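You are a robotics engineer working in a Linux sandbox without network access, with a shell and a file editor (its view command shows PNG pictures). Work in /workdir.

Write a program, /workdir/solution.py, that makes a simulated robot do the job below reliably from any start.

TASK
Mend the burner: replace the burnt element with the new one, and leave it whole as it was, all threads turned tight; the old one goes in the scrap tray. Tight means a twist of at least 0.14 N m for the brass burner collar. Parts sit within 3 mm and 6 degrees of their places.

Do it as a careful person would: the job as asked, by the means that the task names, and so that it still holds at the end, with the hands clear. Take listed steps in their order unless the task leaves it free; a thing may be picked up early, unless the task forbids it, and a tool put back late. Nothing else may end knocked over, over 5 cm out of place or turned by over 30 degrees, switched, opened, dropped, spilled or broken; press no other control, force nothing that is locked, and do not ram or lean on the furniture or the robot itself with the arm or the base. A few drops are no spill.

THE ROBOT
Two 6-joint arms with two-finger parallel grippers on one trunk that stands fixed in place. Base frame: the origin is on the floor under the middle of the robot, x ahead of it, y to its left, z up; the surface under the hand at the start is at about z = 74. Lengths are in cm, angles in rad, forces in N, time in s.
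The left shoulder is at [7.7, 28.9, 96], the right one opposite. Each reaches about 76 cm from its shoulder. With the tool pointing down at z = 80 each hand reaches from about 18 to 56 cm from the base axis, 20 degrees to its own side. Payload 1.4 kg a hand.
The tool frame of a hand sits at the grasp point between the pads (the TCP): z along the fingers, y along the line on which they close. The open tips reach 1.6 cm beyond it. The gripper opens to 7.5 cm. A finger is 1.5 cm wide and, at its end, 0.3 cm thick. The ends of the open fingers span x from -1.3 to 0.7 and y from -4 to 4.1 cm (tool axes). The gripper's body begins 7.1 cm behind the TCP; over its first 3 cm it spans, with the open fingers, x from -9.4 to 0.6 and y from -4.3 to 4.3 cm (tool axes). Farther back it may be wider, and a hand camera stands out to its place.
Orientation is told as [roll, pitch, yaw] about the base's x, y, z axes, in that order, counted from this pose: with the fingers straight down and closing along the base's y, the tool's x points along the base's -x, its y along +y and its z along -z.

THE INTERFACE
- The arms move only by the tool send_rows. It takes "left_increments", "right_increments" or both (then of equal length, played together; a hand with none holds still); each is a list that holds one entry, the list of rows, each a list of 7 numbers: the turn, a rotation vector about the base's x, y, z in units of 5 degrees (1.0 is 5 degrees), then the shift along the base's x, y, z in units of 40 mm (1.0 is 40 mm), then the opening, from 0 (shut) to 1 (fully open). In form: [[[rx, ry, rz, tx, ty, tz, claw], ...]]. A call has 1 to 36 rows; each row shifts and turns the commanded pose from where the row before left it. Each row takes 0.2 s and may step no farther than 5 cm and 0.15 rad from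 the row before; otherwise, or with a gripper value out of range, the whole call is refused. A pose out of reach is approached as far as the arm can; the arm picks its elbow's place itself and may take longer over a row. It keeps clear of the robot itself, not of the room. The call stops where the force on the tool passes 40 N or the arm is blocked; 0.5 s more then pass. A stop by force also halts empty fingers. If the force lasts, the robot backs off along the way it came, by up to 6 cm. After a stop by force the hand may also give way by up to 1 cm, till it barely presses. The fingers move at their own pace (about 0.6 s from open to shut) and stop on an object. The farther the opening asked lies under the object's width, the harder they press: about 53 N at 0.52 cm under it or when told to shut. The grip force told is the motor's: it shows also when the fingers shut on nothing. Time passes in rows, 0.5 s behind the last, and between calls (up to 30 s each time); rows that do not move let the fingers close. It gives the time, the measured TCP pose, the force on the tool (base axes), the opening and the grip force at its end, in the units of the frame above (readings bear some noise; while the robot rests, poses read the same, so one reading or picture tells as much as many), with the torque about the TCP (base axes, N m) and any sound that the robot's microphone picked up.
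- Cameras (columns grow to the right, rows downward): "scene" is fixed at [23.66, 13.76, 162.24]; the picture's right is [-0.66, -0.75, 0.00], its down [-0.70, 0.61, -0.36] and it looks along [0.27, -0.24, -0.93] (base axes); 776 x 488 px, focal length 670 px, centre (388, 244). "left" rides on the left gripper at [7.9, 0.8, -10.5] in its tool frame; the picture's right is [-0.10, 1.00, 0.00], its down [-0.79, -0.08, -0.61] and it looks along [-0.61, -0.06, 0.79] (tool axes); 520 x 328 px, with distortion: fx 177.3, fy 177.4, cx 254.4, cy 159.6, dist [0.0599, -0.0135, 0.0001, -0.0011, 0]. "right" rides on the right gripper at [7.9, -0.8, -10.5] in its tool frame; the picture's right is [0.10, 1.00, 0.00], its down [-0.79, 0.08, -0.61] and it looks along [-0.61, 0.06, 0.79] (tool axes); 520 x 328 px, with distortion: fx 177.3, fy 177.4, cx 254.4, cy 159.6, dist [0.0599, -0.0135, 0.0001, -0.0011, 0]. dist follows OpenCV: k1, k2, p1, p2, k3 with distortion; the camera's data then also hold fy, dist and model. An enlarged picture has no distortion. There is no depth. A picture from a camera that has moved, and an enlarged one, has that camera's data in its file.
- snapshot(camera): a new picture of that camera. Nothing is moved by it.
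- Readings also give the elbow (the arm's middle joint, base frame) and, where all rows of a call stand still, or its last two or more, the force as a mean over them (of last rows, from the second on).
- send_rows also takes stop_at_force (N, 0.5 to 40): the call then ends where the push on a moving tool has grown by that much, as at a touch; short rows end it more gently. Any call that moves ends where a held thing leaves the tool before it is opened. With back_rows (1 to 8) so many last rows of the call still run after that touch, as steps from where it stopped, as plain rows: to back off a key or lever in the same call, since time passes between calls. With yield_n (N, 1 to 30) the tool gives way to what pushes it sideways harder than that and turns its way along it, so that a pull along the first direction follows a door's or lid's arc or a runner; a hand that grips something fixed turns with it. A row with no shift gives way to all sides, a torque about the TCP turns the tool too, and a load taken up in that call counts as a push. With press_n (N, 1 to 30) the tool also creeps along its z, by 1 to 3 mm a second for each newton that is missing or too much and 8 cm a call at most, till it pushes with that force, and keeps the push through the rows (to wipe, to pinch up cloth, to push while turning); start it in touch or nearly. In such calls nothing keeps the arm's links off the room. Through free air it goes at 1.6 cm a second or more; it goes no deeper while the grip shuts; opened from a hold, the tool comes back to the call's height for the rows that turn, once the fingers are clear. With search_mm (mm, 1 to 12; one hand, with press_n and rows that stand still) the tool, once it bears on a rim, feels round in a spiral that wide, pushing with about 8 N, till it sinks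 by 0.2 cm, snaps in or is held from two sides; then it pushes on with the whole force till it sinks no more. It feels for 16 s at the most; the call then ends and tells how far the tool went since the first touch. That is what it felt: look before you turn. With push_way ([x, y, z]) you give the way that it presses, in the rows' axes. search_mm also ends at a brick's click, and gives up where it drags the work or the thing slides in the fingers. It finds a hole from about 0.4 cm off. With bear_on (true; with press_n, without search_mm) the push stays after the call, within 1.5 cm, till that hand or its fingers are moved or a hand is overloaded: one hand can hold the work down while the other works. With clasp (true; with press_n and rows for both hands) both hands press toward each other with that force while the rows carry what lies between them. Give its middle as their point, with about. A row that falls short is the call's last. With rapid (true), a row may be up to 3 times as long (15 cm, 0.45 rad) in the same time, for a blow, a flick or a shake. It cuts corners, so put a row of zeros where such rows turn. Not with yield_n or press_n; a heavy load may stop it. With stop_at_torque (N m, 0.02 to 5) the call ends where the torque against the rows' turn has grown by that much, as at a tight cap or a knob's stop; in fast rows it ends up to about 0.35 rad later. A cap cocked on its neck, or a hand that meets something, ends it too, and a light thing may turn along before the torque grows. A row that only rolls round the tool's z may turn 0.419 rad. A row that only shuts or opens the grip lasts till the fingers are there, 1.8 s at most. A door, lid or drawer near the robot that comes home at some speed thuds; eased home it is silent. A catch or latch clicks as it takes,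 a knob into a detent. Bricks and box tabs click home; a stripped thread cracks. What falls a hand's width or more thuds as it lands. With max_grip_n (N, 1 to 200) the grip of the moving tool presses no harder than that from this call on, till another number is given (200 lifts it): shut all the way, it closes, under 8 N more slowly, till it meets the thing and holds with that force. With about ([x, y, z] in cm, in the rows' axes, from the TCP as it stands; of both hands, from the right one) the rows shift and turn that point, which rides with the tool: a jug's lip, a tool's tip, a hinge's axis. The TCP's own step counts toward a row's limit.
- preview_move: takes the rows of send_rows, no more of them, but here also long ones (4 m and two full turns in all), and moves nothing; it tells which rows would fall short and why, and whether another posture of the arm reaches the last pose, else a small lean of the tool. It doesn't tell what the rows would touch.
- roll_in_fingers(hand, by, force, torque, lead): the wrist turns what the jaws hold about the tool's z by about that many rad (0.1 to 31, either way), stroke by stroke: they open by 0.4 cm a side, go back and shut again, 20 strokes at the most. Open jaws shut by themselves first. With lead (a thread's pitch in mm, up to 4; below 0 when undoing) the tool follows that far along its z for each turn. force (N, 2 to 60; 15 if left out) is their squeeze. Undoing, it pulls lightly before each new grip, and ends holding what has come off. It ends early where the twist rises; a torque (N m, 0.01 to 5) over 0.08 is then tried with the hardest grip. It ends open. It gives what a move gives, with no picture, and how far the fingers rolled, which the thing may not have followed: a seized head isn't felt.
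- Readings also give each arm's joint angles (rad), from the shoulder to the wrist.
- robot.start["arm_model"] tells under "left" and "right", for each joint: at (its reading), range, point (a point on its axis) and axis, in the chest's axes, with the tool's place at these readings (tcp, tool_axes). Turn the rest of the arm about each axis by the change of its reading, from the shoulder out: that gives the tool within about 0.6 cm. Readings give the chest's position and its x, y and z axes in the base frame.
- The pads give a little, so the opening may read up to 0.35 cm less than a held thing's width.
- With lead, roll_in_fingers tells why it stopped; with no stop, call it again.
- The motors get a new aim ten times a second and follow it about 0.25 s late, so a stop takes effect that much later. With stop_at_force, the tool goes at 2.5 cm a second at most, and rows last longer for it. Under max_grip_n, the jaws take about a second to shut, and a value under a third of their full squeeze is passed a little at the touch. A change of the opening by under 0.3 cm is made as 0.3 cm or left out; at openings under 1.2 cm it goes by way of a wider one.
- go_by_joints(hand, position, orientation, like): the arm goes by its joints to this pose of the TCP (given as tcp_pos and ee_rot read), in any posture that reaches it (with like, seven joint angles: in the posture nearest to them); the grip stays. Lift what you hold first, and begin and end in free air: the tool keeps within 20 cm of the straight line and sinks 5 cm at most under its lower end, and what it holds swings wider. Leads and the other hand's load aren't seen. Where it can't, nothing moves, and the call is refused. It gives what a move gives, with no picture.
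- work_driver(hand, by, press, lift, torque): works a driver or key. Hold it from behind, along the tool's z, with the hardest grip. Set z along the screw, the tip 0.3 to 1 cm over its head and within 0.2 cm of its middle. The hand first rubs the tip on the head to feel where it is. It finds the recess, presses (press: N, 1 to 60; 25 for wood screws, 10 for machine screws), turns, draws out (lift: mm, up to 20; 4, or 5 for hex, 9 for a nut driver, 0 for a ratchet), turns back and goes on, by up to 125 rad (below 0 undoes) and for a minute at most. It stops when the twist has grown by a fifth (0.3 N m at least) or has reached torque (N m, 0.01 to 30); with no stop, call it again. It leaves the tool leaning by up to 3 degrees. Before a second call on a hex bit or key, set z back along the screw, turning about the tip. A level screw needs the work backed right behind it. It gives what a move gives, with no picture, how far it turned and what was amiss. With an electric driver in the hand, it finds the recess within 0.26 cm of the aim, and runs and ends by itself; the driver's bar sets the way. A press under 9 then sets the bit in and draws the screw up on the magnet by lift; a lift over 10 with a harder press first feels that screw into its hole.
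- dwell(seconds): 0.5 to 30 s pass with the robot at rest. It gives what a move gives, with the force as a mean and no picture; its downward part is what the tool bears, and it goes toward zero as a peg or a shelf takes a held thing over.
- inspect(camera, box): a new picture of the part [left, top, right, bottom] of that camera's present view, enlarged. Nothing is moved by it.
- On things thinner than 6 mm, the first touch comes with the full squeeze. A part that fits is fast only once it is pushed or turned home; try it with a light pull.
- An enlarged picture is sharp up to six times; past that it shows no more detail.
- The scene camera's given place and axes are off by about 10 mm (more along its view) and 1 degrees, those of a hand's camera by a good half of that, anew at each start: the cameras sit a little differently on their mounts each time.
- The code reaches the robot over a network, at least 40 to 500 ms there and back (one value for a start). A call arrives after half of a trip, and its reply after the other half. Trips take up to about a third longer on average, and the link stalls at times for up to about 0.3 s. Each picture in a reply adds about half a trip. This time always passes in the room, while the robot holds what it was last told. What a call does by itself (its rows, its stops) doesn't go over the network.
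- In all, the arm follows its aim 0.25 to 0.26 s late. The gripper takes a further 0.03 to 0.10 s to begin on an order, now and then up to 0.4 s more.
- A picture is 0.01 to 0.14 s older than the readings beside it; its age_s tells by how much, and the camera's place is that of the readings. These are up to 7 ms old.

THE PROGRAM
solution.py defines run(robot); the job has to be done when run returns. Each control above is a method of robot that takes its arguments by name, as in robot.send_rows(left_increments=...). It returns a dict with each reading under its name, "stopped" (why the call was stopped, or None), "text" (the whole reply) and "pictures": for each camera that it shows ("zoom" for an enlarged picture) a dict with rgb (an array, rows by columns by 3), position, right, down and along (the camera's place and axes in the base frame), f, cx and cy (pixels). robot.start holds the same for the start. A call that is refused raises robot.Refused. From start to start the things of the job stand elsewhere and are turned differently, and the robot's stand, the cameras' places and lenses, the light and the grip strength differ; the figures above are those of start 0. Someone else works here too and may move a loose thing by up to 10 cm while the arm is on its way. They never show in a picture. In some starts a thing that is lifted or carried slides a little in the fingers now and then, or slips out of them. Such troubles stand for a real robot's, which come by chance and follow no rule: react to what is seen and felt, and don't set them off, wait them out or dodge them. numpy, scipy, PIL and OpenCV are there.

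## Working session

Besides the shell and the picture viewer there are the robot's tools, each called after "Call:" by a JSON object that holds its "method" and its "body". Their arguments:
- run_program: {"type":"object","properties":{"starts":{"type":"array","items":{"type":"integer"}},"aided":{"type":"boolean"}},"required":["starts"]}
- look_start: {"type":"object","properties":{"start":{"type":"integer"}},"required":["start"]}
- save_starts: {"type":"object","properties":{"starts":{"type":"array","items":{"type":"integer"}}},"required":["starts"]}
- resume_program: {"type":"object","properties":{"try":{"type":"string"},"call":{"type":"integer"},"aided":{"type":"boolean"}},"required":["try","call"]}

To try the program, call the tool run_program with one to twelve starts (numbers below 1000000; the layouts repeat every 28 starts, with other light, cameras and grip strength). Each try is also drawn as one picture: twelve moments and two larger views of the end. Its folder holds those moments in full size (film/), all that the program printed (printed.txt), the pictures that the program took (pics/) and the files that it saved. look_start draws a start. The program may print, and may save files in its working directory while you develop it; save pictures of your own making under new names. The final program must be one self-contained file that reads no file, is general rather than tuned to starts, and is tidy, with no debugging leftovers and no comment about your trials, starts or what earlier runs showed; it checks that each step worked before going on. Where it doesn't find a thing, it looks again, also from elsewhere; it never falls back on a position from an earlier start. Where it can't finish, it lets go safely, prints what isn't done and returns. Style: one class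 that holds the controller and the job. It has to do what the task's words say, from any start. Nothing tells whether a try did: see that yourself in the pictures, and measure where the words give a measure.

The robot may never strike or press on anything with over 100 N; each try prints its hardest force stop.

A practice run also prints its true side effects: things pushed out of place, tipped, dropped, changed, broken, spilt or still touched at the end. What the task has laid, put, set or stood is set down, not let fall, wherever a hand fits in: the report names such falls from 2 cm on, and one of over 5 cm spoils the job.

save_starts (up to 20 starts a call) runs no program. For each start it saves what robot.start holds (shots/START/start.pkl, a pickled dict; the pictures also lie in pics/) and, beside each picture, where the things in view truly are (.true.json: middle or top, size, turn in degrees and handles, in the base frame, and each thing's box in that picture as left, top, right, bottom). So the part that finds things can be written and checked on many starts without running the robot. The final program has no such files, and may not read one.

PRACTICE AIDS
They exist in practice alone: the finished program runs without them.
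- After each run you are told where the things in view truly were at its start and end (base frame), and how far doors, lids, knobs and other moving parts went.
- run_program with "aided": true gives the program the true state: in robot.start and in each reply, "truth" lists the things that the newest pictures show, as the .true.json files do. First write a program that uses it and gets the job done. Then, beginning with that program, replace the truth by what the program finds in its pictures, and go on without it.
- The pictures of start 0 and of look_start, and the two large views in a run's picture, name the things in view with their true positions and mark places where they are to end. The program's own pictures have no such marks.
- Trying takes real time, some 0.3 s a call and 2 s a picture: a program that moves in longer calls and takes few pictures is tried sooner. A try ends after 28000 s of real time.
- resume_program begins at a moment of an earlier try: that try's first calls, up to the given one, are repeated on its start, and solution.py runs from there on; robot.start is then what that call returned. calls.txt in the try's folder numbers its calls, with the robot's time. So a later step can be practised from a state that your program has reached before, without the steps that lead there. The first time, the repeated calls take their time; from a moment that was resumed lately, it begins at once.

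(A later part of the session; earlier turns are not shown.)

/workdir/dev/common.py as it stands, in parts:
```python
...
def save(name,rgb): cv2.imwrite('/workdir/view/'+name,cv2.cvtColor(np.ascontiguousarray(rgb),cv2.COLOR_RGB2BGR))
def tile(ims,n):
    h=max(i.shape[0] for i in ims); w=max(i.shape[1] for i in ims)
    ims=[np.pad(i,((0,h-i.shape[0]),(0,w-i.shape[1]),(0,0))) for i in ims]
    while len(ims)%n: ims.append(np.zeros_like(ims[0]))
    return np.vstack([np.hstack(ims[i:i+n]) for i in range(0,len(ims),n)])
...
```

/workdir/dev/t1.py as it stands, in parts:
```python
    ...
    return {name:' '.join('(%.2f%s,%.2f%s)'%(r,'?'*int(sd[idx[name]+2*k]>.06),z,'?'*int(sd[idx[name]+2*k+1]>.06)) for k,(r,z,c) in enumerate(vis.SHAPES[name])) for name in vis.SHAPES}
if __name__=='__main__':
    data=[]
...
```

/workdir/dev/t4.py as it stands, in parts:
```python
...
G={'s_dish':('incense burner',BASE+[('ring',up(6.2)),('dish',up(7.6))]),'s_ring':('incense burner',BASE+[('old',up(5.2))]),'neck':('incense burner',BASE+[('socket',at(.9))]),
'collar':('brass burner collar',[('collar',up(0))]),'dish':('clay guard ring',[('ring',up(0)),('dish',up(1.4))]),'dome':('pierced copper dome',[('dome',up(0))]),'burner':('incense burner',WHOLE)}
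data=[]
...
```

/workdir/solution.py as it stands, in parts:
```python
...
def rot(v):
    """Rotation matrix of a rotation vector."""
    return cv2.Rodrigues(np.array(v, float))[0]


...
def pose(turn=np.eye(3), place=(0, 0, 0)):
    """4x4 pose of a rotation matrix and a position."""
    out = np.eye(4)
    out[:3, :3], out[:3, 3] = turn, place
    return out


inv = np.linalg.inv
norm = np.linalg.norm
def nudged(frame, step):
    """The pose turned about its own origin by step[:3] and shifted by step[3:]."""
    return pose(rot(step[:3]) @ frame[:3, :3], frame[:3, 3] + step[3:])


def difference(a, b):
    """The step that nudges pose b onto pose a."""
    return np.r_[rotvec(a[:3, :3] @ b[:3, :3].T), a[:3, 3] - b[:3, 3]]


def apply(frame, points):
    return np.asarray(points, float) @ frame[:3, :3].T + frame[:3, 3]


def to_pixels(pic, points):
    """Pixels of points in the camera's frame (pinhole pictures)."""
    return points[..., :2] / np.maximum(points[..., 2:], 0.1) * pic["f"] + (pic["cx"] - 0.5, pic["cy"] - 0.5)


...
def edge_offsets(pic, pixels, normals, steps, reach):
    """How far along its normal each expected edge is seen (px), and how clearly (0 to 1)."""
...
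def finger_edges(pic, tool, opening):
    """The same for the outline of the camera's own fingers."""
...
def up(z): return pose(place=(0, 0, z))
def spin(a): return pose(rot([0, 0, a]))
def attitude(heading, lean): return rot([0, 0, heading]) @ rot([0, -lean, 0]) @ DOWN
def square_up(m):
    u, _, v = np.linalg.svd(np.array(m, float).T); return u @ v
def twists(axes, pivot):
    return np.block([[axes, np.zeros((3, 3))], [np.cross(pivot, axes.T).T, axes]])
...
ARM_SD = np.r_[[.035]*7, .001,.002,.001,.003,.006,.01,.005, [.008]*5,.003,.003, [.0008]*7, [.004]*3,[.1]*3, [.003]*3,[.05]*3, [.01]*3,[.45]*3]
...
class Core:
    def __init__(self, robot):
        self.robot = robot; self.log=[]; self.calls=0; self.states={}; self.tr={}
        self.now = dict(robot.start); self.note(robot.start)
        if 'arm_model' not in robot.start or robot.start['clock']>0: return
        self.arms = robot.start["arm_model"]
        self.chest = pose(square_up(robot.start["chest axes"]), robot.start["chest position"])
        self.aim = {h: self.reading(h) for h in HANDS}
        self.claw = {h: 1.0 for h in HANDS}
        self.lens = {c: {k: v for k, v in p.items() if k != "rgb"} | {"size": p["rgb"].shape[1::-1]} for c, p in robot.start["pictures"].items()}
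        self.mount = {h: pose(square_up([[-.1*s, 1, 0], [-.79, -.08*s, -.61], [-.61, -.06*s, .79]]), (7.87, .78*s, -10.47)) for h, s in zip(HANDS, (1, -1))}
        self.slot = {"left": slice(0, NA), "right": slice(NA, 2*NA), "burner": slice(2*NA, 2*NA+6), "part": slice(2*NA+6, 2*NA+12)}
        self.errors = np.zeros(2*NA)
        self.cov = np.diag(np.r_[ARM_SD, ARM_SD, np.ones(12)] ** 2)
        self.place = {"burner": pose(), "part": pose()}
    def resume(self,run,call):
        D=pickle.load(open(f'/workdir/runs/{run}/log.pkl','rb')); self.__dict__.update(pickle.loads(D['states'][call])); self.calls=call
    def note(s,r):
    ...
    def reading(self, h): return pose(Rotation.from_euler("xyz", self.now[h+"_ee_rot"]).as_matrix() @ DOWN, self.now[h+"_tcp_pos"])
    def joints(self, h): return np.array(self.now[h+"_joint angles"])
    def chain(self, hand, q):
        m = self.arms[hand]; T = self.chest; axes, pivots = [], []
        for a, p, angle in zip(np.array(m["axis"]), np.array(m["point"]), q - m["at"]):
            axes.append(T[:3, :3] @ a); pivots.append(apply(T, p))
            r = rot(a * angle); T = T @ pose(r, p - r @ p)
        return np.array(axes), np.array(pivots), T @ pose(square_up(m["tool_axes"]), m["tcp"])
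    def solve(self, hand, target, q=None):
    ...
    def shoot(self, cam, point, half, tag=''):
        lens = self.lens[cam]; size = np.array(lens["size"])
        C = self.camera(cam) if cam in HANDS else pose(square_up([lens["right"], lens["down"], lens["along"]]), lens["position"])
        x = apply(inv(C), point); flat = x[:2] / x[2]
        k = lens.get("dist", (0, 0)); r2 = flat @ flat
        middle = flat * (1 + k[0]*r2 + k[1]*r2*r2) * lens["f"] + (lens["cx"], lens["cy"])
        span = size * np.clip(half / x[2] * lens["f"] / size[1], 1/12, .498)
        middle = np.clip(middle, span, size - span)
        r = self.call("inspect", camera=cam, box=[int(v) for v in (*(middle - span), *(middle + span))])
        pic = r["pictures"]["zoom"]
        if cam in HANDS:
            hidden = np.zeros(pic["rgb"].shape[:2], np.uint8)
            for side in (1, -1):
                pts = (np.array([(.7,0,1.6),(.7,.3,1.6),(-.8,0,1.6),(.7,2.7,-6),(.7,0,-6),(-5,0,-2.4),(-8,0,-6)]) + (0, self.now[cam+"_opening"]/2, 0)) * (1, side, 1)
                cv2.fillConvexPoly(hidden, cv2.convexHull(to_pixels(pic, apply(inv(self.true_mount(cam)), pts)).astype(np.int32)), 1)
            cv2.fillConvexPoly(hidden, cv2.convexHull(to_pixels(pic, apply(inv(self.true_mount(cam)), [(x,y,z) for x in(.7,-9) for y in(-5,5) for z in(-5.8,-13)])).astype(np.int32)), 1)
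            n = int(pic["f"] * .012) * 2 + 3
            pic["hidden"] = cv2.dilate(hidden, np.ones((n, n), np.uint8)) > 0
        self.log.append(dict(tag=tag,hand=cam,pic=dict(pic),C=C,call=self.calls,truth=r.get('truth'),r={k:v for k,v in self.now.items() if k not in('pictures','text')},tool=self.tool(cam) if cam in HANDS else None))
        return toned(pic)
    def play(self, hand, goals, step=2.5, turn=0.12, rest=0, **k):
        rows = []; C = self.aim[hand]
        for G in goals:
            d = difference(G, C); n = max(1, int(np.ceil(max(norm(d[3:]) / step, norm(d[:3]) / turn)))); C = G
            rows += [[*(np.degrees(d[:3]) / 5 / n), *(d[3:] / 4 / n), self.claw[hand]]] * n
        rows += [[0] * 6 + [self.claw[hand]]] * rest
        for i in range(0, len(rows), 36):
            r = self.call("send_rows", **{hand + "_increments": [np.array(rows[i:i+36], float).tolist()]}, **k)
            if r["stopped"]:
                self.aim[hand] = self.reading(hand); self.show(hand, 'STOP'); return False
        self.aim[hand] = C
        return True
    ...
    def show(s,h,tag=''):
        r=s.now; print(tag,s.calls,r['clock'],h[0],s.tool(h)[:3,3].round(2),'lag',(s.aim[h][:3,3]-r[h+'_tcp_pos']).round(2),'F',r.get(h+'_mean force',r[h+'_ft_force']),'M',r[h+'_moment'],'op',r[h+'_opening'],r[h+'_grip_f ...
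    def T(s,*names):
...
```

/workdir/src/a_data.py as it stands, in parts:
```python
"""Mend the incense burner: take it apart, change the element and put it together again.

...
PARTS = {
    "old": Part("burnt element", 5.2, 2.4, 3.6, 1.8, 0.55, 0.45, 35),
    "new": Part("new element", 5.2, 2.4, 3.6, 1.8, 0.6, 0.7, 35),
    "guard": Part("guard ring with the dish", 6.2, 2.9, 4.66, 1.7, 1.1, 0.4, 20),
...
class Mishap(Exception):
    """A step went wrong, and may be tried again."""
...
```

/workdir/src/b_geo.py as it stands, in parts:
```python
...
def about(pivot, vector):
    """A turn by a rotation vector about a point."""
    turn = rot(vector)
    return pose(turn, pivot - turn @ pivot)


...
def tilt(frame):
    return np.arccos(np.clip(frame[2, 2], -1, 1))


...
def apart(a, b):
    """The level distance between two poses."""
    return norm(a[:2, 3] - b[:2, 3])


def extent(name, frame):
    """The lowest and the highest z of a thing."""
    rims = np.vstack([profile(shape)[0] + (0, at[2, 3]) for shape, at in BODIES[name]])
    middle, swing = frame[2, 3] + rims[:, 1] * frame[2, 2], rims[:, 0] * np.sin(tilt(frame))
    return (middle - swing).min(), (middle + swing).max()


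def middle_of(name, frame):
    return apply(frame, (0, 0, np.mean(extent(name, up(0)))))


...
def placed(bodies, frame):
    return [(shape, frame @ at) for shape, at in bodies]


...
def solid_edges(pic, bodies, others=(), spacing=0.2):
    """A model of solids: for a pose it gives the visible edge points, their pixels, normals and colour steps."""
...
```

```bash
cd /workdir/src; cat > c_ctl.py <<'EOF'
class Mender:
    """The controller and the job. Its methods act on self.hand, the hand that is at work."""

    def __init__(self, robot):
        self.robot = robot
        self.now = robot.start
        self.arms = robot.start["arm_model"]
        self.lenses = robot.start["pictures"]
        self.chest = pose(square_up(robot.start["chest axes"]), robot.start["chest position"])
        self.hand = "right"
        self.claw = {hand: 1.0 for hand in SIDE}
        self.errors = np.zeros(2 * len(ARM_SD))
        self.cov = np.diag(np.r_[ARM_SD, ARM_SD, np.ones(6)] ** 2)
        self.calibrated = set()
        self.place = {}  # poses of the things on the table
        self.stack = {name: up(PARTS[name].seat) for name in ("old", "guard", "collar", "dome")}  # in the burner
        self.load = None  # the part in the hand
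        self.held = None  # its pose in the frame of the hand's camera

    # ------------------------------------------------------------------------------------------ the arm

    def call(self, control, **arguments):
        reply = getattr(self.robot, control)(**arguments)
        if "clock" in reply:
            before = self.reading()
            self.now = reply
            self.forget(difference(self.reading(), before))
        return reply

    def read(self, name):
        return np.array(self.now[f"{self.hand}_{name}"], float)

    def reading(self):
        """The tool's pose as the motors tell it."""
        return pose(Rotation.from_euler("xyz", self.read("ee_rot")).as_matrix() @ attitude(0, 0), self.read("tcp_pos"))

    def shoulder(self, hand=None):
        return apply(self.chest, self.arms[hand or self.hand]["point"][0])

    def bearing(self, point, hand=None):
        way = point[:2] - self.shoulder(hand)[:2]
        return np.arctan2(way[1], way[0])

    def chain(self, hand, joints):
        """The joints' axes and pivots, and the tool's pose, at these angles."""
        arm, frame, axes, pivots = self.arms[hand], self.chest, [], []
        for axis, pivot, angle in zip(np.array(arm["axis"]), np.array(arm["point"]), joints - arm["at"]):
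            axes.append(frame[:3, :3] @ axis)
            pivots.append(apply(frame, pivot))
            frame = frame @ about(pivot, axis * angle)
        return np.array(axes), np.array(pivots), frame @ pose(square_up(arm["tool_axes"]), arm["tcp"])

    def solve(self, hand, target):
        """Joint angles for a tool pose, well inside their ranges, and whether they reach it."""
        low, high = np.array(self.arms[hand]["range"]).T
        margin = np.array([0.1, 0.1, 0, 0.25, 0.05, 0.3, 0.15])
        joints = np.array([self.bearing(target[:3, 3], hand), 0.5, 0, 1.7, 0.5, 1.57, 0])
        weight = np.array([20, 20, 20, 1, 1, 1])
        for _ in range(20):
            axes, pivots, tool = self.chain(hand, joints)
            miss = difference(target, tool) * weight
            if norm(miss) < 0.05:
                return joints, True
            slope = np.r_[axes.T, np.cross(axes, tool[:3, 3] - pivots).T] * weight[:, None]
            step = np.linalg.solve(slope.T @ slope + 0.5 * np.eye(7), slope.T @ miss)
            joints = np.clip(joints + step * min(1, 0.5 / abs(step).max()), low + margin, high - margin)
        return joints, False

    def true_tool(self, joints, reading):
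        """Where the tool truly is at a reading, and its twist for each of the arm's errors."""
        errors = self.errors[SLOT[self.hand]]
        axes, pivots, _ = self.chain(self.hand, joints)
        links = [((pivots[1] + pivots[3]) / 2, 1.2, 1), ((pivots[3] + pivots[4]) / 2, 1.0, 3),
                 ((pivots[4] + pivots[5]) / 2, 0.45, 4), (pivots[6], 0.4, 5),
                 ((2 * pivots[6] + reading[:3, 3]) / 3, 0.8, 6)]
        load = sum((np.arange(7) <= last) * (np.cross(middle - pivots, [0, 0, -0.098 * mass]) * axes).sum(1)
                   for middle, mass, last in links)
        factors = np.array([np.ones(7), load, joints - self.arms[self.hand]["at"], np.ones(7)])
        bent = np.eye(4)
        for axis, pivot, angle in zip(axes, pivots, (factors * errors[JOINTS].reshape(4, 7)).sum(0)):
            bent = bent @ about(pivot, axis * angle)
        stand = pose(place=errors[STAND][3:]) @ about(pivots[0], errors[STAND][:3])
        tool = nudged(stand @ bent @ reading, errors[DRIFT])
        return tool, np.c_[np.tile(np.r_[axes.T, np.cross(pivots, axes).T], 4) * factors.ravel(),
                           twists(np.eye(3), pivots[0]), twists(np.eye(3), tool[:3, 3])]

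    def tool(self):
        return self.true_tool(self.read("joint angles"), self.reading())[0]

    def mount(self):
        """The camera's pose in the tool's frame."""
        s = SIDE[self.hand]
        axes = square_up([(-0.1 * s, 1, 0), (-0.79, -0.08 * s, -0.61), (-0.61, -0.06 * s, 0.79)])
        return nudged(pose(axes, (7.9, 0.8 * s, -10.5)), self.errors[SLOT[self.hand]][MOUNT])

    def camera(self):
        return self.tool() @ self.mount()

    def as_read(self, target):
        """The reading at which the tool truly is at the target."""
        goal = target
        for _ in range(2):
            goal = goal @ inv(self.true_tool(self.solve(self.hand, goal)[0], goal)[0]) @ target
        return goal

    def send(self, steps, rest=1, **options):
        """Play steps of the tool, then rows at rest. False if the robot stopped on the way."""
        rows = [[*map(float, np.r_[np.degrees(step[:3]) / 5, step[3:] / 4]), self.claw[self.hand]]
                for step in np.vstack([*steps, np.zeros((rest, 6))])]
        for first in range(0, len(rows), 36):
            reply = self.call("send_rows", **{f"{self.hand}_increments": [rows[first:first + 36]]}, **options)
            self.check_hold()
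            if reply["stopped"]:
                return False
        return True

    def move(self, *targets, pace=2.5, swing=0.12, **options):
        """Take the tool through true poses, by at most pace cm and swing rad a row."""
        last, steps = self.reading(), []
        for goal in map(self.as_read, targets):
            way = difference(goal, last)
            count = int(max(norm(way[3:]) / pace, norm(way[:3]) / swing)) + 1
            steps += [way / count] * count
            last = goal
        return self.send(steps, **options)

    def settle(self, target, **options):
        """Move to a pose, and take up what the soft joints leave of the way."""
        for _ in range(3):
            miss = difference(target, self.tool())
            if norm(miss[3:]) < 0.1 and norm(miss[:3]) < 0.015:
                break
            if not self.move(target, **options):
                raise Mishap(f"the hand was stopped: {self.now['stopped']}")

    def rise(self, height, pace=0.5, **options):
        count = int(abs(height) / pace) + 1
        return self.send([(0, 0, 0, 0, 0, height / count)] * count, **options)

    def fingers(self, width, **options):
        self.claw[self.hand] = float(np.clip(width / 7.5, 0, 1))
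        self.send([], rest=2, **options)

    def check_hold(self):
        """Notice a part that has left the fingers."""
        if self.load and self.read("opening") < 0.5:
            name, self.place[self.load], self.load = self.load, self.where(self.load), None
            raise Mishap(f"the {PARTS[name].title} slipped out of the fingers")

    # ------------------------------------------------------------------------------------------ calibration

    def forget(self, step):
        """What was learnt of play and drift holds only near the pose where it was seen."""
        way = norm(step[3:]) + 15 * norm(step[:3])
        keep, slot = np.ones(len(self.cov)), SLOT[self.hand]
        keep[slot][PLAY], keep[slot][DRIFT] = np.exp(-way / 0.3), np.exp(-way / 12)
        self.errors[slot] *= keep[slot]
        self.cov *= np.outer(keep, keep)
        self.cov[slot, slot] += np.diag((1 - keep[slot] ** 2) * ARM_SD ** 2)

    def expected(self, what):
        """The pose of the burner or the fingers in the camera's frame, and its slope to the filter's state."""
        tool, arm = self.true_tool(self.read("joint angles"), self.reading())
        camera = tool @ self.mount()
        thing = self.place[what] if what == "burner" else tool
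        slope = np.zeros((6, len(self.cov)))
        slope[:, SLOT[self.hand]] = -np.c_[arm * (what == "burner"), twists(tool[:3, :3], camera[:3, 3])]
        slope[3:] += np.cross(slope[:3].T, thing[:3, 3]).T
        slope[:, SLOT["burner"]] = np.eye(6) * (what == "burner")
        return inv(camera) @ thing, np.kron(np.eye(2), camera[:3, :3].T) @ slope

    def sight(self, pic, what, model):
        """Correct the filter by a picture of the burner or of the fingers. False if they are not seen."""
        guess, slope = self.expected(what)
        spread = slope @ self.cov @ slope.T + np.diag([0.001] * 3 + [0.01] * 3) ** 2
        seen, info, share = fit(pic, guess, model, spread)
        if share < 0.45:
            return False
        for _ in range(2):
            step = self.cov @ slope.T @ np.linalg.solve(spread, difference(seen, self.expected(what)[0]))
            self.errors += step[:len(self.errors)]
            if "burner" in self.place:
                self.place["burner"] = nudged(self.place["burner"], step[SLOT["burner"]])
        self.cov -= self.cov @ slope.T @ np.linalg.solve(info @ spread + np.eye(6), info) @ slope @ self.cov
        self.cov = (self.cov + self.cov.T) / 2
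        return True

    def assume_burner(self, frame):
        """Start the filter's burner afresh at a roughly known pose."""
        slot = SLOT["burner"]
        self.place["burner"] = pose(rot([0, 0, yaw(frame)]), (*frame[:2, 3], TABLE_Z))
        self.cov[slot], self.cov[:, slot] = 0, 0
        self.cov[slot, slot] = np.diag([0.002, 0.002, 0.1, 2, 2, 0.03]) ** 2

    def calibrate(self):
        """Look at the fingers and at the burner from several postures."""
        views = [(0, 0.4, 6, 21, 7.5), (-1, 0.3, 0, 20, 4.5), (1, 0.3, 0, 20, 2), (0, 0.7, 6, 20, 6),
                 (0, 0.3, 0, 19, 7.5)]
        for heading, lean, back, height, opening in views:
            burner = self.place["burner"][:3, 3]
            frame = pose(rot([0, 0, self.bearing(burner)]), burner)
            options = [frame @ pose(attitude(heading * share, lean), (shift - back, 0, height))
                       for share in (1, 0.5) for shift in (0, 4, -4, 8, -8, -14)]
            target = next((option for option in options if self.can_reach(self.hand, option)), None)
            if target is not None:
                self.claw[self.hand] = opening / 7.5
                self.travel(target)
                pic = self.shoot(self.tool()[:3, 3], 4.5)
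                pic["hidden"][:] = False
                self.sight(pic, "fingers", finger_edges(pic, self.read("opening")))
                if not self.observe("burner"):
                    self.find("burner")
        self.calibrated.add(self.hand)

    def use(self, hand):
        """Put a hand to work, with the other one out of its way."""
        if hand != self.hand:
            self.withdraw()
            self.hand = hand
        if hand not in self.calibrated:
            self.calibrate()

    def withdraw(self):
        self.travel(pose(attitude(0, 0.3), (32, 32 * SIDE[self.hand], TABLE_Z + 30)))

    # ------------------------------------------------------------------------------------------ looking

    def where(self, name):
        if name == self.load:
            return self.camera() @ self.held
        return self.place["burner"] @ self.stack[name] if name in self.stack else self.place[name]

    def things(self):
        return [*self.place, *self.stack, *([self.load] if self.load else [])]

    def solids(self, pic, without):
        """All known solids, in the camera's frame, but those of some things."""
        return [body for name in self.things() if name not in without
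                for body in placed(BODIES[name], inv(pic["pose"]) @ self.where(name))]

    def shoot(self, point, half):
        """An enlarged picture from the hand of what lies within half cm of a point."""
        lens, camera = self.lenses[self.hand], self.camera()
        size = np.array(lens["rgb"].shape[1::-1])
        local = apply(inv(camera), point)
        flat = np.clip(local[:2] / max(local[2], 3), -1.4, 1.4)
        bulge = np.polyval([lens["dist"][1], lens["dist"][0], 1], flat @ flat)
        span = size * np.clip(half / max(local[2], 3) * lens["f"] / size[1], 1 / 12, 0.498)
        middle = np.clip(flat * bulge * lens["f"] + (lens["cx"], lens["cy"]), span, size - span)
        box = [int(value) for value in (*(middle - span), *(middle + span))]
        pic = dict(self.call("inspect", camera=self.hand, box=box)["pictures"]["zoom"], pose=camera)
        pic["tone"] = cv2.GaussianBlur(pic["rgb"].astype(np.float32), (0, 0), 0.7)
        finger = np.array([(0.7, 0, 1.6), (0.7, 0.3, 1.6), (-0.8, 0, 1.6), (0.7, 2.7, -6), (0.7, 0, -6),
                           (-5, 0, -2.4), (-8, 0, -6)]) + (0, self.read("opening") / 2, 0)
        hidden = np.zeros(pic["rgb"].shape[:2], np.uint8)
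        for corners in (finger, finger * (1, -1, 1), list(product((0.7, -9), (5, -5), (-5.8, -13)))):
            pixels = to_pixels(pic, apply(inv(self.mount()), corners))
            cv2.fillConvexPoly(hidden, cv2.convexHull(pixels.astype(np.int32)), 1)
        pic["hidden"] = cv2.dilate(hidden, None, iterations=int(pic["f"] * 0.012) + 1) > 0
        return pic

    def measure(self, pic, name, guess, doubt):
        """A thing's pose and the share of its edges seen; doubt is that of the guess, in turn and shift."""
        axes = np.kron(np.eye(2), pic["pose"][:3, :3])
        model = solid_edges(pic, BODIES[name], self.solids(pic, [name]))
        seen, _, share = fit(pic, inv(pic["pose"]) @ guess, model, axes.T @ np.diag(doubt) ** 2 @ axes)
        return pic["pose"] @ seen, share

    def observe(self, name):
        """Measure anew where a thing is, from where the hand stands. False if it is not about there."""
        frame = self.where(name)
        if name == "burner":
            top = self.stack_top()
            pic = self.shoot(apply(frame, (0, 0, top / 2)), 3 + top / 2)
            bodies = BODIES[name] + [body for part, at in self.stack.items() for body in placed(BODIES[part], at)]
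            model = solid_edges(pic, bodies, self.solids(pic, [name, *self.stack]), 0.25)
            for doubt in (0.03, 1.5):
                self.cov[SLOT[name], SLOT[name]] += np.diag([0, 0, doubt / 10, doubt, doubt, 0]) ** 2
                if self.sight(pic, name, model):
                    return True
            return False
        pic = self.shoot(middle_of(name, frame), 9 if name == "tray" else 2 + PARTS[name].height / 2)
        if name == self.load:
            doubts = [(0.04, 0.04, 0.001, 0.15, 0.15, 0.15), (0.2, 0.2, 0.001, 0.5, 0.5, 0.5)]
        elif name in self.stack:
            doubts = [(0.03, 0.03, 0.001, 0.08, 0.08, 0.4)]
        else:
            doubts = [(0.02, 0.02, 0.1 if name == "tray" or tilt(frame) > 0.3 else 0.001, 1, 1, 0.3)]
        for doubt in doubts:
            seen, share = self.measure(pic, name, frame, doubt)
            if share > 0.4:
                self.record(name, seen)
                return True
        return False

    def record(self, name, frame):
        if name == self.load:
            self.held = inv(self.camera()) @ frame
        elif name in self.stack:
            self.stack[name] = inv(self.place["burner"]) @ frame
        else:
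            self.place[name] = frame

    # ------------------------------------------------------------------------------------------ planning

    def stack_top(self, without=None):
        return max([6.2] + [extent(name, at)[1] for name, at in self.stack.items() if name != without])

    def obstacles(self, without=None):
        """Upright cylinders round the known things: x, y, radius and top."""
        burner = self.place.get("burner")
        steps = [] if burner is None else [(7.8, 1.7), (5.2, 5), (3, self.stack_top(without))]
        found = [(*burner[:2, 3], radius, TABLE_Z + top) for radius, top in steps]
        found += [(*middle_of(name, frame)[:2], 7.5 if name == "tray" else 3.2, extent(name, frame)[1])
                  for name, frame in self.place.items() if name not in ("burner", without)]
        return np.reshape(found, (-1, 4))

    def is_clear(self, tool, obstacles):
        """Whether the hand, behind its finger tips, keeps off the table and the obstacles."""
        points, room = apply(tool, HULL[:, :3]), HULL[:, 3:]
        inside = norm(points[:, None, :2] - obstacles[:, :2], axis=2) < obstacles[:, 2] + room
        low = points[:, 2:] - room
        return low.min() > TABLE_Z and not (inside & (low < obstacles[:, 3])).any()

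    def can_reach(self, hand, tool):
        """Whether the arm reaches a pose without meeting the robot's trunk."""
        points = apply(tool, HULL[:, :3])
        at_trunk = (points[:, 0] - HULL[:, 3] < 17.5) & (abs(points[:, 1]) < 43)
        return not at_trunk.any() and norm(tool[:3, 3] - self.shoulder(hand)) < 74 and self.solve(hand, tool)[1]

    def travel(self, target):
        """Go up, over what stands in the way along an arc round the shoulder, and down to a pose."""
        pivot = pose(place=(*self.shoulder()[:2], 0))
        start = self.tool()
        first, last = self.bearing(start[:3, 3]), self.bearing(target[:3, 3])
        near, far = spin(-first) @ inv(pivot) @ start, spin(-last) @ inv(pivot) @ target
        path = [pivot @ spin(first + s * (last - first)) @ nudged(near, s * difference(far, near))
                for s in np.linspace(0, 1, 3 + int(apart(start, target) / 4))]
        obstacles = self.obstacles()
        hang = start[2, 3] - extent(self.load, self.where(self.load))[0] if self.load else 2
        level = TABLE_Z + hang + 4
        for frame in path:
            below = norm(obstacles[:, :2] - frame[:2, 3], axis=1) < obstacles[:, 2] + 5.5
            level = max([level, *(obstacles[below, 3] + hang + 1.5)])
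            while not self.is_clear(up(level - 1 - frame[2, 3]) @ frame, obstacles):
                level += 1
        if not self.move(*[up(max(level - frame[2, 3], 0)) @ frame for frame in path], pace=2 if self.load else 3):
            raise Mishap(f"the hand was stopped: {self.now['stopped']}")
        if norm(difference(target, self.tool())) > 0.5 and not self.move(target, pace=1.5):
            raise Mishap(f"the hand was stopped: {self.now['stopped']}")

EOF
cat > dev.py <<'EOF'

# ================= development only
import pickle, builtins, traceback, time as _time
def print(*a, **k):
    with open('out.txt','a') as f: builtins.print(*a,file=f)
TRUE={'burner':'incense burner','new':'new element','old':'burnt element','guard':'clay guard ring','ring':'clay guard ring','dish':'steel incense dish','collar':'brass burner collar','dome':'pierced copper dome','tray':'scrap tray','block':'spares block'}
HALF={'burner':3.1,'new':1.2,'old':1.2,'guard':.85,'ring':.85,'dish':.75,'collar':2.55,'dome':2.9,'tray':1.1,'block':.85}
np.set_printoptions(suppress=True,linewidth=200)
_fit=fit
def fit(pic,guess,model,spread):
    out=_fit(pic,guess,model,spread)
    b=Dev.me
    if b is not None and b.log:
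        pts,px,nr,st=model(out[0])
        if len(pts)>3:
            seen,clear=edge_offsets(pic,px,nr,st,3)
            b.log[-1].setdefault('fits',[]).append(dict(pixels=px.astype(np.float32),ok=(clear>.2)&(abs(seen)<1.2),share=out[2],F=out[0],guess=guess,spread=spread))
        b.share=out[2]
    return out
class Dev(Mender):
    me=None; SKIP=('robot','log','states','now','lenses','arms')
    def __init__(s,robot,resume=None):
        Dev.me=s; s.log=[]; s.states={}; s.calls=0; s.tr={}; s.share=0; s.fresh=set()
        if resume:
            D=pickle.load(open(f'/workdir/runs/{resume[0]}/log.pkl','rb')); s.__dict__.update(pickle.loads(D['states'][resume[1]])); s.lenses=D['lenses']; s.arms=D['arms']
            s.robot=robot; s.now=robot.start if 'clock' in robot.start else s.lastnow; s.calls=resume[1]
        else: super().__init__(robot)
        s.note(robot.start)
    def note(s,r):
        if r.get('truth') and r.get('pictures'): s.fresh=set()
        for o in r.get('truth') or []:
            if 'centre' in o: s.tr[o['name']]=o; s.fresh.add(o['name'])
    def keep(s):
        s.lastnow={k:v for k,v in s.now.items() if k not in('pictures','truth','arm_model')}
        s.states[s.calls]=pickle.dumps({k:v for k,v in s.__dict__.items() if k not in s.SKIP and k not in getattr(s,'BIG',())})
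    def call(s,control,**k):
        s.keep(); s.calls+=1
        r=super().call(control,**k); s.note(r)
        if 'clock' in r:
            extra=[l for l in r['text'].split('\n') if not l.startswith(('clock','left_','right_','chest'))]
            if extra or r['stopped']: print('  !!',s.calls,r['stopped'],extra)
        return r
    def shoot(s,*a,**k):
        pic=super().shoot(*a,**k)
        import inspect
        st=[f.function for f in inspect.stack(0)[1:7]]
        s.log.append(dict(call=s.calls,hand=s.hand,tag='/'.join(list(dict.fromkeys(st))[:3]),pic={k:v for k,v in pic.items() if k not in('tone','rgb','hidden')},jpg=cv2.imencode('.jpg',pic['rgb'],[1,96,7,0x111111])[1],hidden=cv2.imencode('.png',pic['hidden'].astype(np.uint8))[1],
            truth={n:s.tr[n] for n in s.fresh},tool=s.tool(),things={n:s.where(n) for n in s.things()},load=s.load,stack=dict(s.stack),opening=float(s.read('opening')),joints=s.read('joint angles'),reading=s.reading()))
        return pic
    def err(s,name):
        o=s.tr.get(TRUE[name])
        if o is None or TRUE[name] not in s.fresh or name not in s.things(): return ''
        F=s.where(name); return 'true %s t%d y%d err %s'%(o['centre'],o['tilt'],o['yaw'],(apply(F,(0,0,HALF[name]))-o['centre']).round(2))
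    def observe(s,name,*a,**k):
        ok=super().observe(name,*a,**k); F=s.where(name); s.log[-1]['name']=name
        print('   obs',s.calls,name,'H' if name==s.load else 'S' if name in s.stack else '','%.2f'%s.share,'' if ok else 'FAIL',F[:3,3].round(2),'t%.1f y%.0f'%(np.degrees(tilt(F)),np.degrees(yaw(F))),s.err(name))
        return ok
    def show(s,tag=''):
        h=s.hand; r=s.now; print(tag,s.calls,r['clock'],h[0],s.tool()[:3,3].round(2),'F',r.get(h+'_mean force',r[h+'_ft_force']),'M',r[h+'_moment'],'op',r[h+'_opening'],r[h+'_grip_force'])
    def dump(s):
        s.keep(); pickle.dump(dict(log=s.log,states=s.states,tr=s.tr,lenses=s.lenses,arms=s.arms),open('log.pkl','wb'))
RESUME=None
def run(robot):
    b=Dev(robot,RESUME); t=_time.time(); c=_time.process_time()
    try: job(b)
    except Exception: print(traceback.format_exc()); raise
    finally: b.dump(); print('END calls',b.calls,'clock',b.now['clock'],'real %.0f cpu %.0f'%(_time.time()-t,_time.process_time()-c))
EOF
cat > x1.py <<'EOF'
def grip(name,heading,lean):
    p=PARTS[name]; x=.3*lean; d=(p.sink-(.7-x)*np.sin(lean))/np.cos(lean)
    return pose(attitude(heading,lean),(0,0,p.hold))@pose(place=(-x,0,d-1.6))
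def truth(b,n):
    o=b.tr[TRUE[n]]; return pose(rot([0,0,np.radians(o['yaw'])]),[*o['centre'][:2],74])
def G(b,n,dh=0):
    F=b.where(n); return pose(place=F[:3,3])@grip(n,b.bearing(F[:3,3])+dh,PARTS[n].lean)
def approach(b,n,dh=0):
    b.claw[b.hand]=min(1,(PARTS[n].width+1.8)/7.5); w='burner' if n in b.stack else n
    b.travel(up(5)@G(b,n,dh)); b.observe(w); b.move(G(b,n,dh),pace=1); b.observe(w); b.settle(G(b,n,dh))
def close(b,n):
    b.fingers(0,max_grip_n=PARTS[n].force); b.show('grip '+n)
    F=b.where(n); b.stack.pop(n,None); b.place.pop(n,None); b.load=n; b.record(n,F); b.observe(n)
def lift(b,n):
    b.rise(max(3,b.stack_top()-PARTS[n].seat+1) if apart(b.where(n),b.place['burner'])<2 else 3,rest=3); b.show('lift'); b.observe(n)
def T(b,goal): return goal@inv(b.where(b.load))@b.tool()
def press(b,depth,lag=.4):
    z=b.tool()[2,3]
    for i in range(int((depth+lag)/.25)+2):
        b.rise(-.25,rest=2); z-=.25; b.show(' down lag %.2f'%(b.tool()[2,3]-z))
        if b.tool()[2,3]-z>lag: break
    b.observe(b.load)
def release(b,stack=False):
    n=b.load; F=b.where(n); b.load=None
    if stack: b.stack[n]=0
    b.record(n,F); b.fingers(PARTS[n].width+1.8); b.observe(n); b.rise(5,pace=1.5); b.observe(n)
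def park(b,xy,z=0):
    n=b.load; p=np.array([*xy,74+z]); F=b.where(n); goal=pose(rot([0,0,yaw(F)+b.bearing(p)-b.bearing(F[:3,3])]),p)
    b.travel(T(b,up(2)@goal)); b.observe(n); b.move(T(b,up(.6)@goal)); press(b,1); release(b)
def servo(b,turn,entry):
    n=b.load; goal=lambda z: pose(rot([0,0,turn]),b.place['burner'][:3,3]+(0,0,z))
    b.travel(T(b,goal(entry+2.5)))
    for z in (1.2,.6,.3):
        b.observe('burner'); b.observe(n); print(' miss',difference(b.where(n),goal(entry)).round(3)); b.move(T(b,goal(entry+z)),pace=.5)
    b.observe('burner'); b.observe(n); print(' miss',difference(b.where(n),goal(entry)).round(3))
def stroke(b,by,dz=0,**k):
    c=b.place['burner'][:3,3]; t=b.tool(); n=int(abs(by)/.21)+1
    return b.move(*[up(dz+.25*a/6.283)@about(c,(0,0,a))@t for a in np.linspace(0,by,n+1)[1:]],**k)
def swing(b,a,to):
    b.fingers(7.3); b.move(*[G(b,'collar',h) for h in np.linspace(a,to,7)[1:]],swing=.14); b.settle(G(b,'collar',to)); b.fingers(0,max_grip_n=35)
def job(b):
    b.assume_burner(truth(b,'burner')); b.place['tray']=truth(b,'tray'); b.place['new']=truth(b,'new')
    b.hand='left'; b.use('right')
    approach(b,'dome'); close(b,'dome'); lift(b,'dome'); park(b,(47,-26))
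    approach(b,'collar',0); a=0
    for k in range(16):
        swing(b,a,-.8); a=.8
        if k==0:
            for i in range(8): stroke(b,.07); b.show('  loosen %.1f'%np.degrees(b.read('ee_rot')[2]))
            stroke(b,1.04)
        else: stroke(b,1.6)
        b.stack['collar']=up(.064)@b.stack['collar']; b.show('stroke %d'%k)
        if k%3==0: b.observe('burner'); b.observe('collar')
        if k>=11:
            z=b.tool()[2,3]; b.rise(.5,rest=2); b.show('pull %.2f'%(b.tool()[2,3]-z))
            if b.tool()[2,3]-z>.25: break
            b.rise(-.5)
    close(b,'collar'); lift(b,'collar'); stroke(b,-.8); park(b,(38.5,-26))
    approach(b,'guard'); close(b,'guard'); lift(b,'guard'); park(b,(52,-2))
    approach(b,'old'); close(b,'old'); lift(b,'old'); park(b,b.place['tray'][:2,3],.4)
    approach(b,'new',-.5); close(b,'new'); lift(b,'new'); print('MARK',b.calls)
EOF
cat > mk.sh <<'EOF'
cd /workdir/src; cat [a-k]_*.py dev.py "$@" > ../solution.py; python -m py_compile ../solution.py
EOF
cat > sh.py <<'EOF'
import pickle,glob,sys,cv2,numpy as np
sys.path.append('/workdir/dev'); from common import save,tile
def load(run): return pickle.load(open(glob.glob(f'/workdir/runs/{run}'+('' if 'start' in run else '*')+'/log.pkl')[0],'rb'))
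def picture(l):
    p=dict(l['pic']); p['rgb']=cv2.imdecode(l['jpg'],1); p['hidden']=cv2.imdecode(l['hidden'],0)>0; p['tone']=cv2.GaussianBlur(p['rgb'].astype(np.float32),(0,0),.7); return p
def draw(l,n,fits=None,text=''):
    rgb=cv2.imdecode(l['jpg'],1); z=1560/n/rgb.shape[1]; im=cv2.resize(rgb,None,fx=z,fy=z,interpolation=cv2.INTER_AREA if z<1 else cv2.INTER_CUBIC)
    fits=l.get('fits',[]) if fits is None else fits; sh=''
    for d in sorted(fits,key=lambda d:-d['share'])[:1]:
        sh='%.2f'%d['share']
        for p,ok in zip(d['pixels'],d['ok']): cv2.circle(im,tuple(int(v) for v in (p+.5)*z),int(z>.8),(0,255,0) if ok else (255,0,255),-1)
    if l['hand']!='scene': im=np.ascontiguousarray(im[::-1,::-1])
    cv2.putText(im,'%d %s %s %s'%(l['call'],l.get('name',l['tag'][:10]),sh,text),(5,16),0,.5,(0,255,255),2); return im
if __name__=='__main__':
    run,sel=sys.argv[1:3]; n=int(sys.argv[3]) if len(sys.argv)>3 else 4
    L=load(run)['log']
    if '-' in sel: a,b=map(int,sel.split('-')); L=[l for l in L if a<=l['call']<=b]
    elif sel[0].isdigit(): L=[l for l in L if str(l['call']) in sel.split(',')]
    else: L=[l for l in L if any(k==l.get('name') or k in l['tag'] for k in sel.split(','))]
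    save('a.png',tile([draw(l,n,[] if len(sys.argv)>4 else None) for l in L],min(n,len(L))))
EOF
sh mk.sh x1.py
```

```text
(no output)
```

Call:
{"method": "run_program", "body": {"starts": [3], "aided": true}}

```text
start 3: the program ran to its end; ended at 473 s after 242 calls; force stops 0; side effects: ib element is still touched; picture: runs/015_start3/film.png
truly, at the start (base frame, cm): incense burner middle [41.1, -12.4, 77.1], turned -110.0 degrees; new element middle [31.1, -42.3, 75.2], turned -106.0 degrees; pierced copper dome middle [41.1, -12.4, 86.5], turned -110.0 degrees; brass burner collar middle [41.1, -12.4, 81.7], turned -110.0 degrees; scrap tray top [37.3, 8.0, 74.4], turned -90.0 degrees; scrap tray middle [37.3, 8.0, 75.1], turned -90.0 degrees; spares block middle [37.3, -36.5, 74.8], turned -90.0 degrees; leaflet middle [60.7, -27.6, 87.3], turned -88.0 degrees; kohl pencil box middle [45.3, 27.5, 74.8], turned -93.0 degrees; pink mailer right inner wall middle [33.1, 35.1, 74.1], turned to 0.0 degrees (shut 90.0, open 0.0); pink mailer right wall top middle [33.1, 38.5, 74.1], turned to 0.0 degrees (shut 90.0, open 0.0); nose pin box middle [52.5, 30.0, 74.9], turned -86.0 degrees
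truly, at the end (base frame, cm): incense burner middle [41.1, -12.5, 77.1], turned -110.0 degrees; new element middle [29.9, -41.8, 77.9], turned -105.0 degrees; clay guard ring middle [51.6, -2.8, 74.9], turned -106.0 degrees; steel incense dish middle [51.7, -2.8, 76.2], turned -106.0 degrees; pierced copper dome middle [46.6, -26.5, 76.9], turned -131.0 degrees; brass burner collar middle [37.8, -26.3, 76.5], turned -155.0 degrees; scrap tray top [37.3, 8.0, 74.4], turned -90.0 degrees; spares block middle [37.3, -36.5, 74.8], turned -90.0 degrees; gold stone bangle middle [34.0, -63.7, 74.8], turned 90.0 degrees; red stone bangle middle [25.3, -63.7, 74.6], turned 90.0 degrees; white stone bangle middle [42.7, -63.7, 74.6], turned 90.0 degrees; pink mailer right inner wall middle [33.1, 35.1, 74.1], turned to 0.0 degrees (shut 90.0, open 0.0); velvet roll middle [51.4, -63.7, 78.6], turned 90.0 degrees; pink mailer right wall top middle [33.1, 38.5, 74.1], turned to 0.0 degrees (shut 90.0, open 0.0); white stone bangle middle [34.0, -72.5, 74.6], turned 90.0 degrees; red stone bangle middle [25.3, -72.5, 74.6], turned 90.0 degrees
truly, parts that move: pink mailer right inner wall turns from 90 (shut) to 0 (open) degrees: 0 at the start, 0 to 0 on the way, 0 at the end; pink mailer right wall top turns from 90 (shut) to 0 (open) degrees: 0 at the start, 0 to 0 on the way, 0 at the end; pink mailer right outer wall turns from 90 (shut) to 0 (open) degrees: -0 at the start, -0 to -0 on the way, -0 at the end; pink mailer right front ear turns from 90 (shut) to 0 (open) degrees: -0 at the start, -0 to -0 on the way, -0 at the end; pink mailer right back ear turns from 90 (shut) to 0 (open) degrees: 0 at the start, 0 to 0 on the way, 0 at the end; pink mailer right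 lid wing turns from 90 (shut) to 0 (open) degrees: 0 at the start, 0 to 0 on the way, 0 at the end
```

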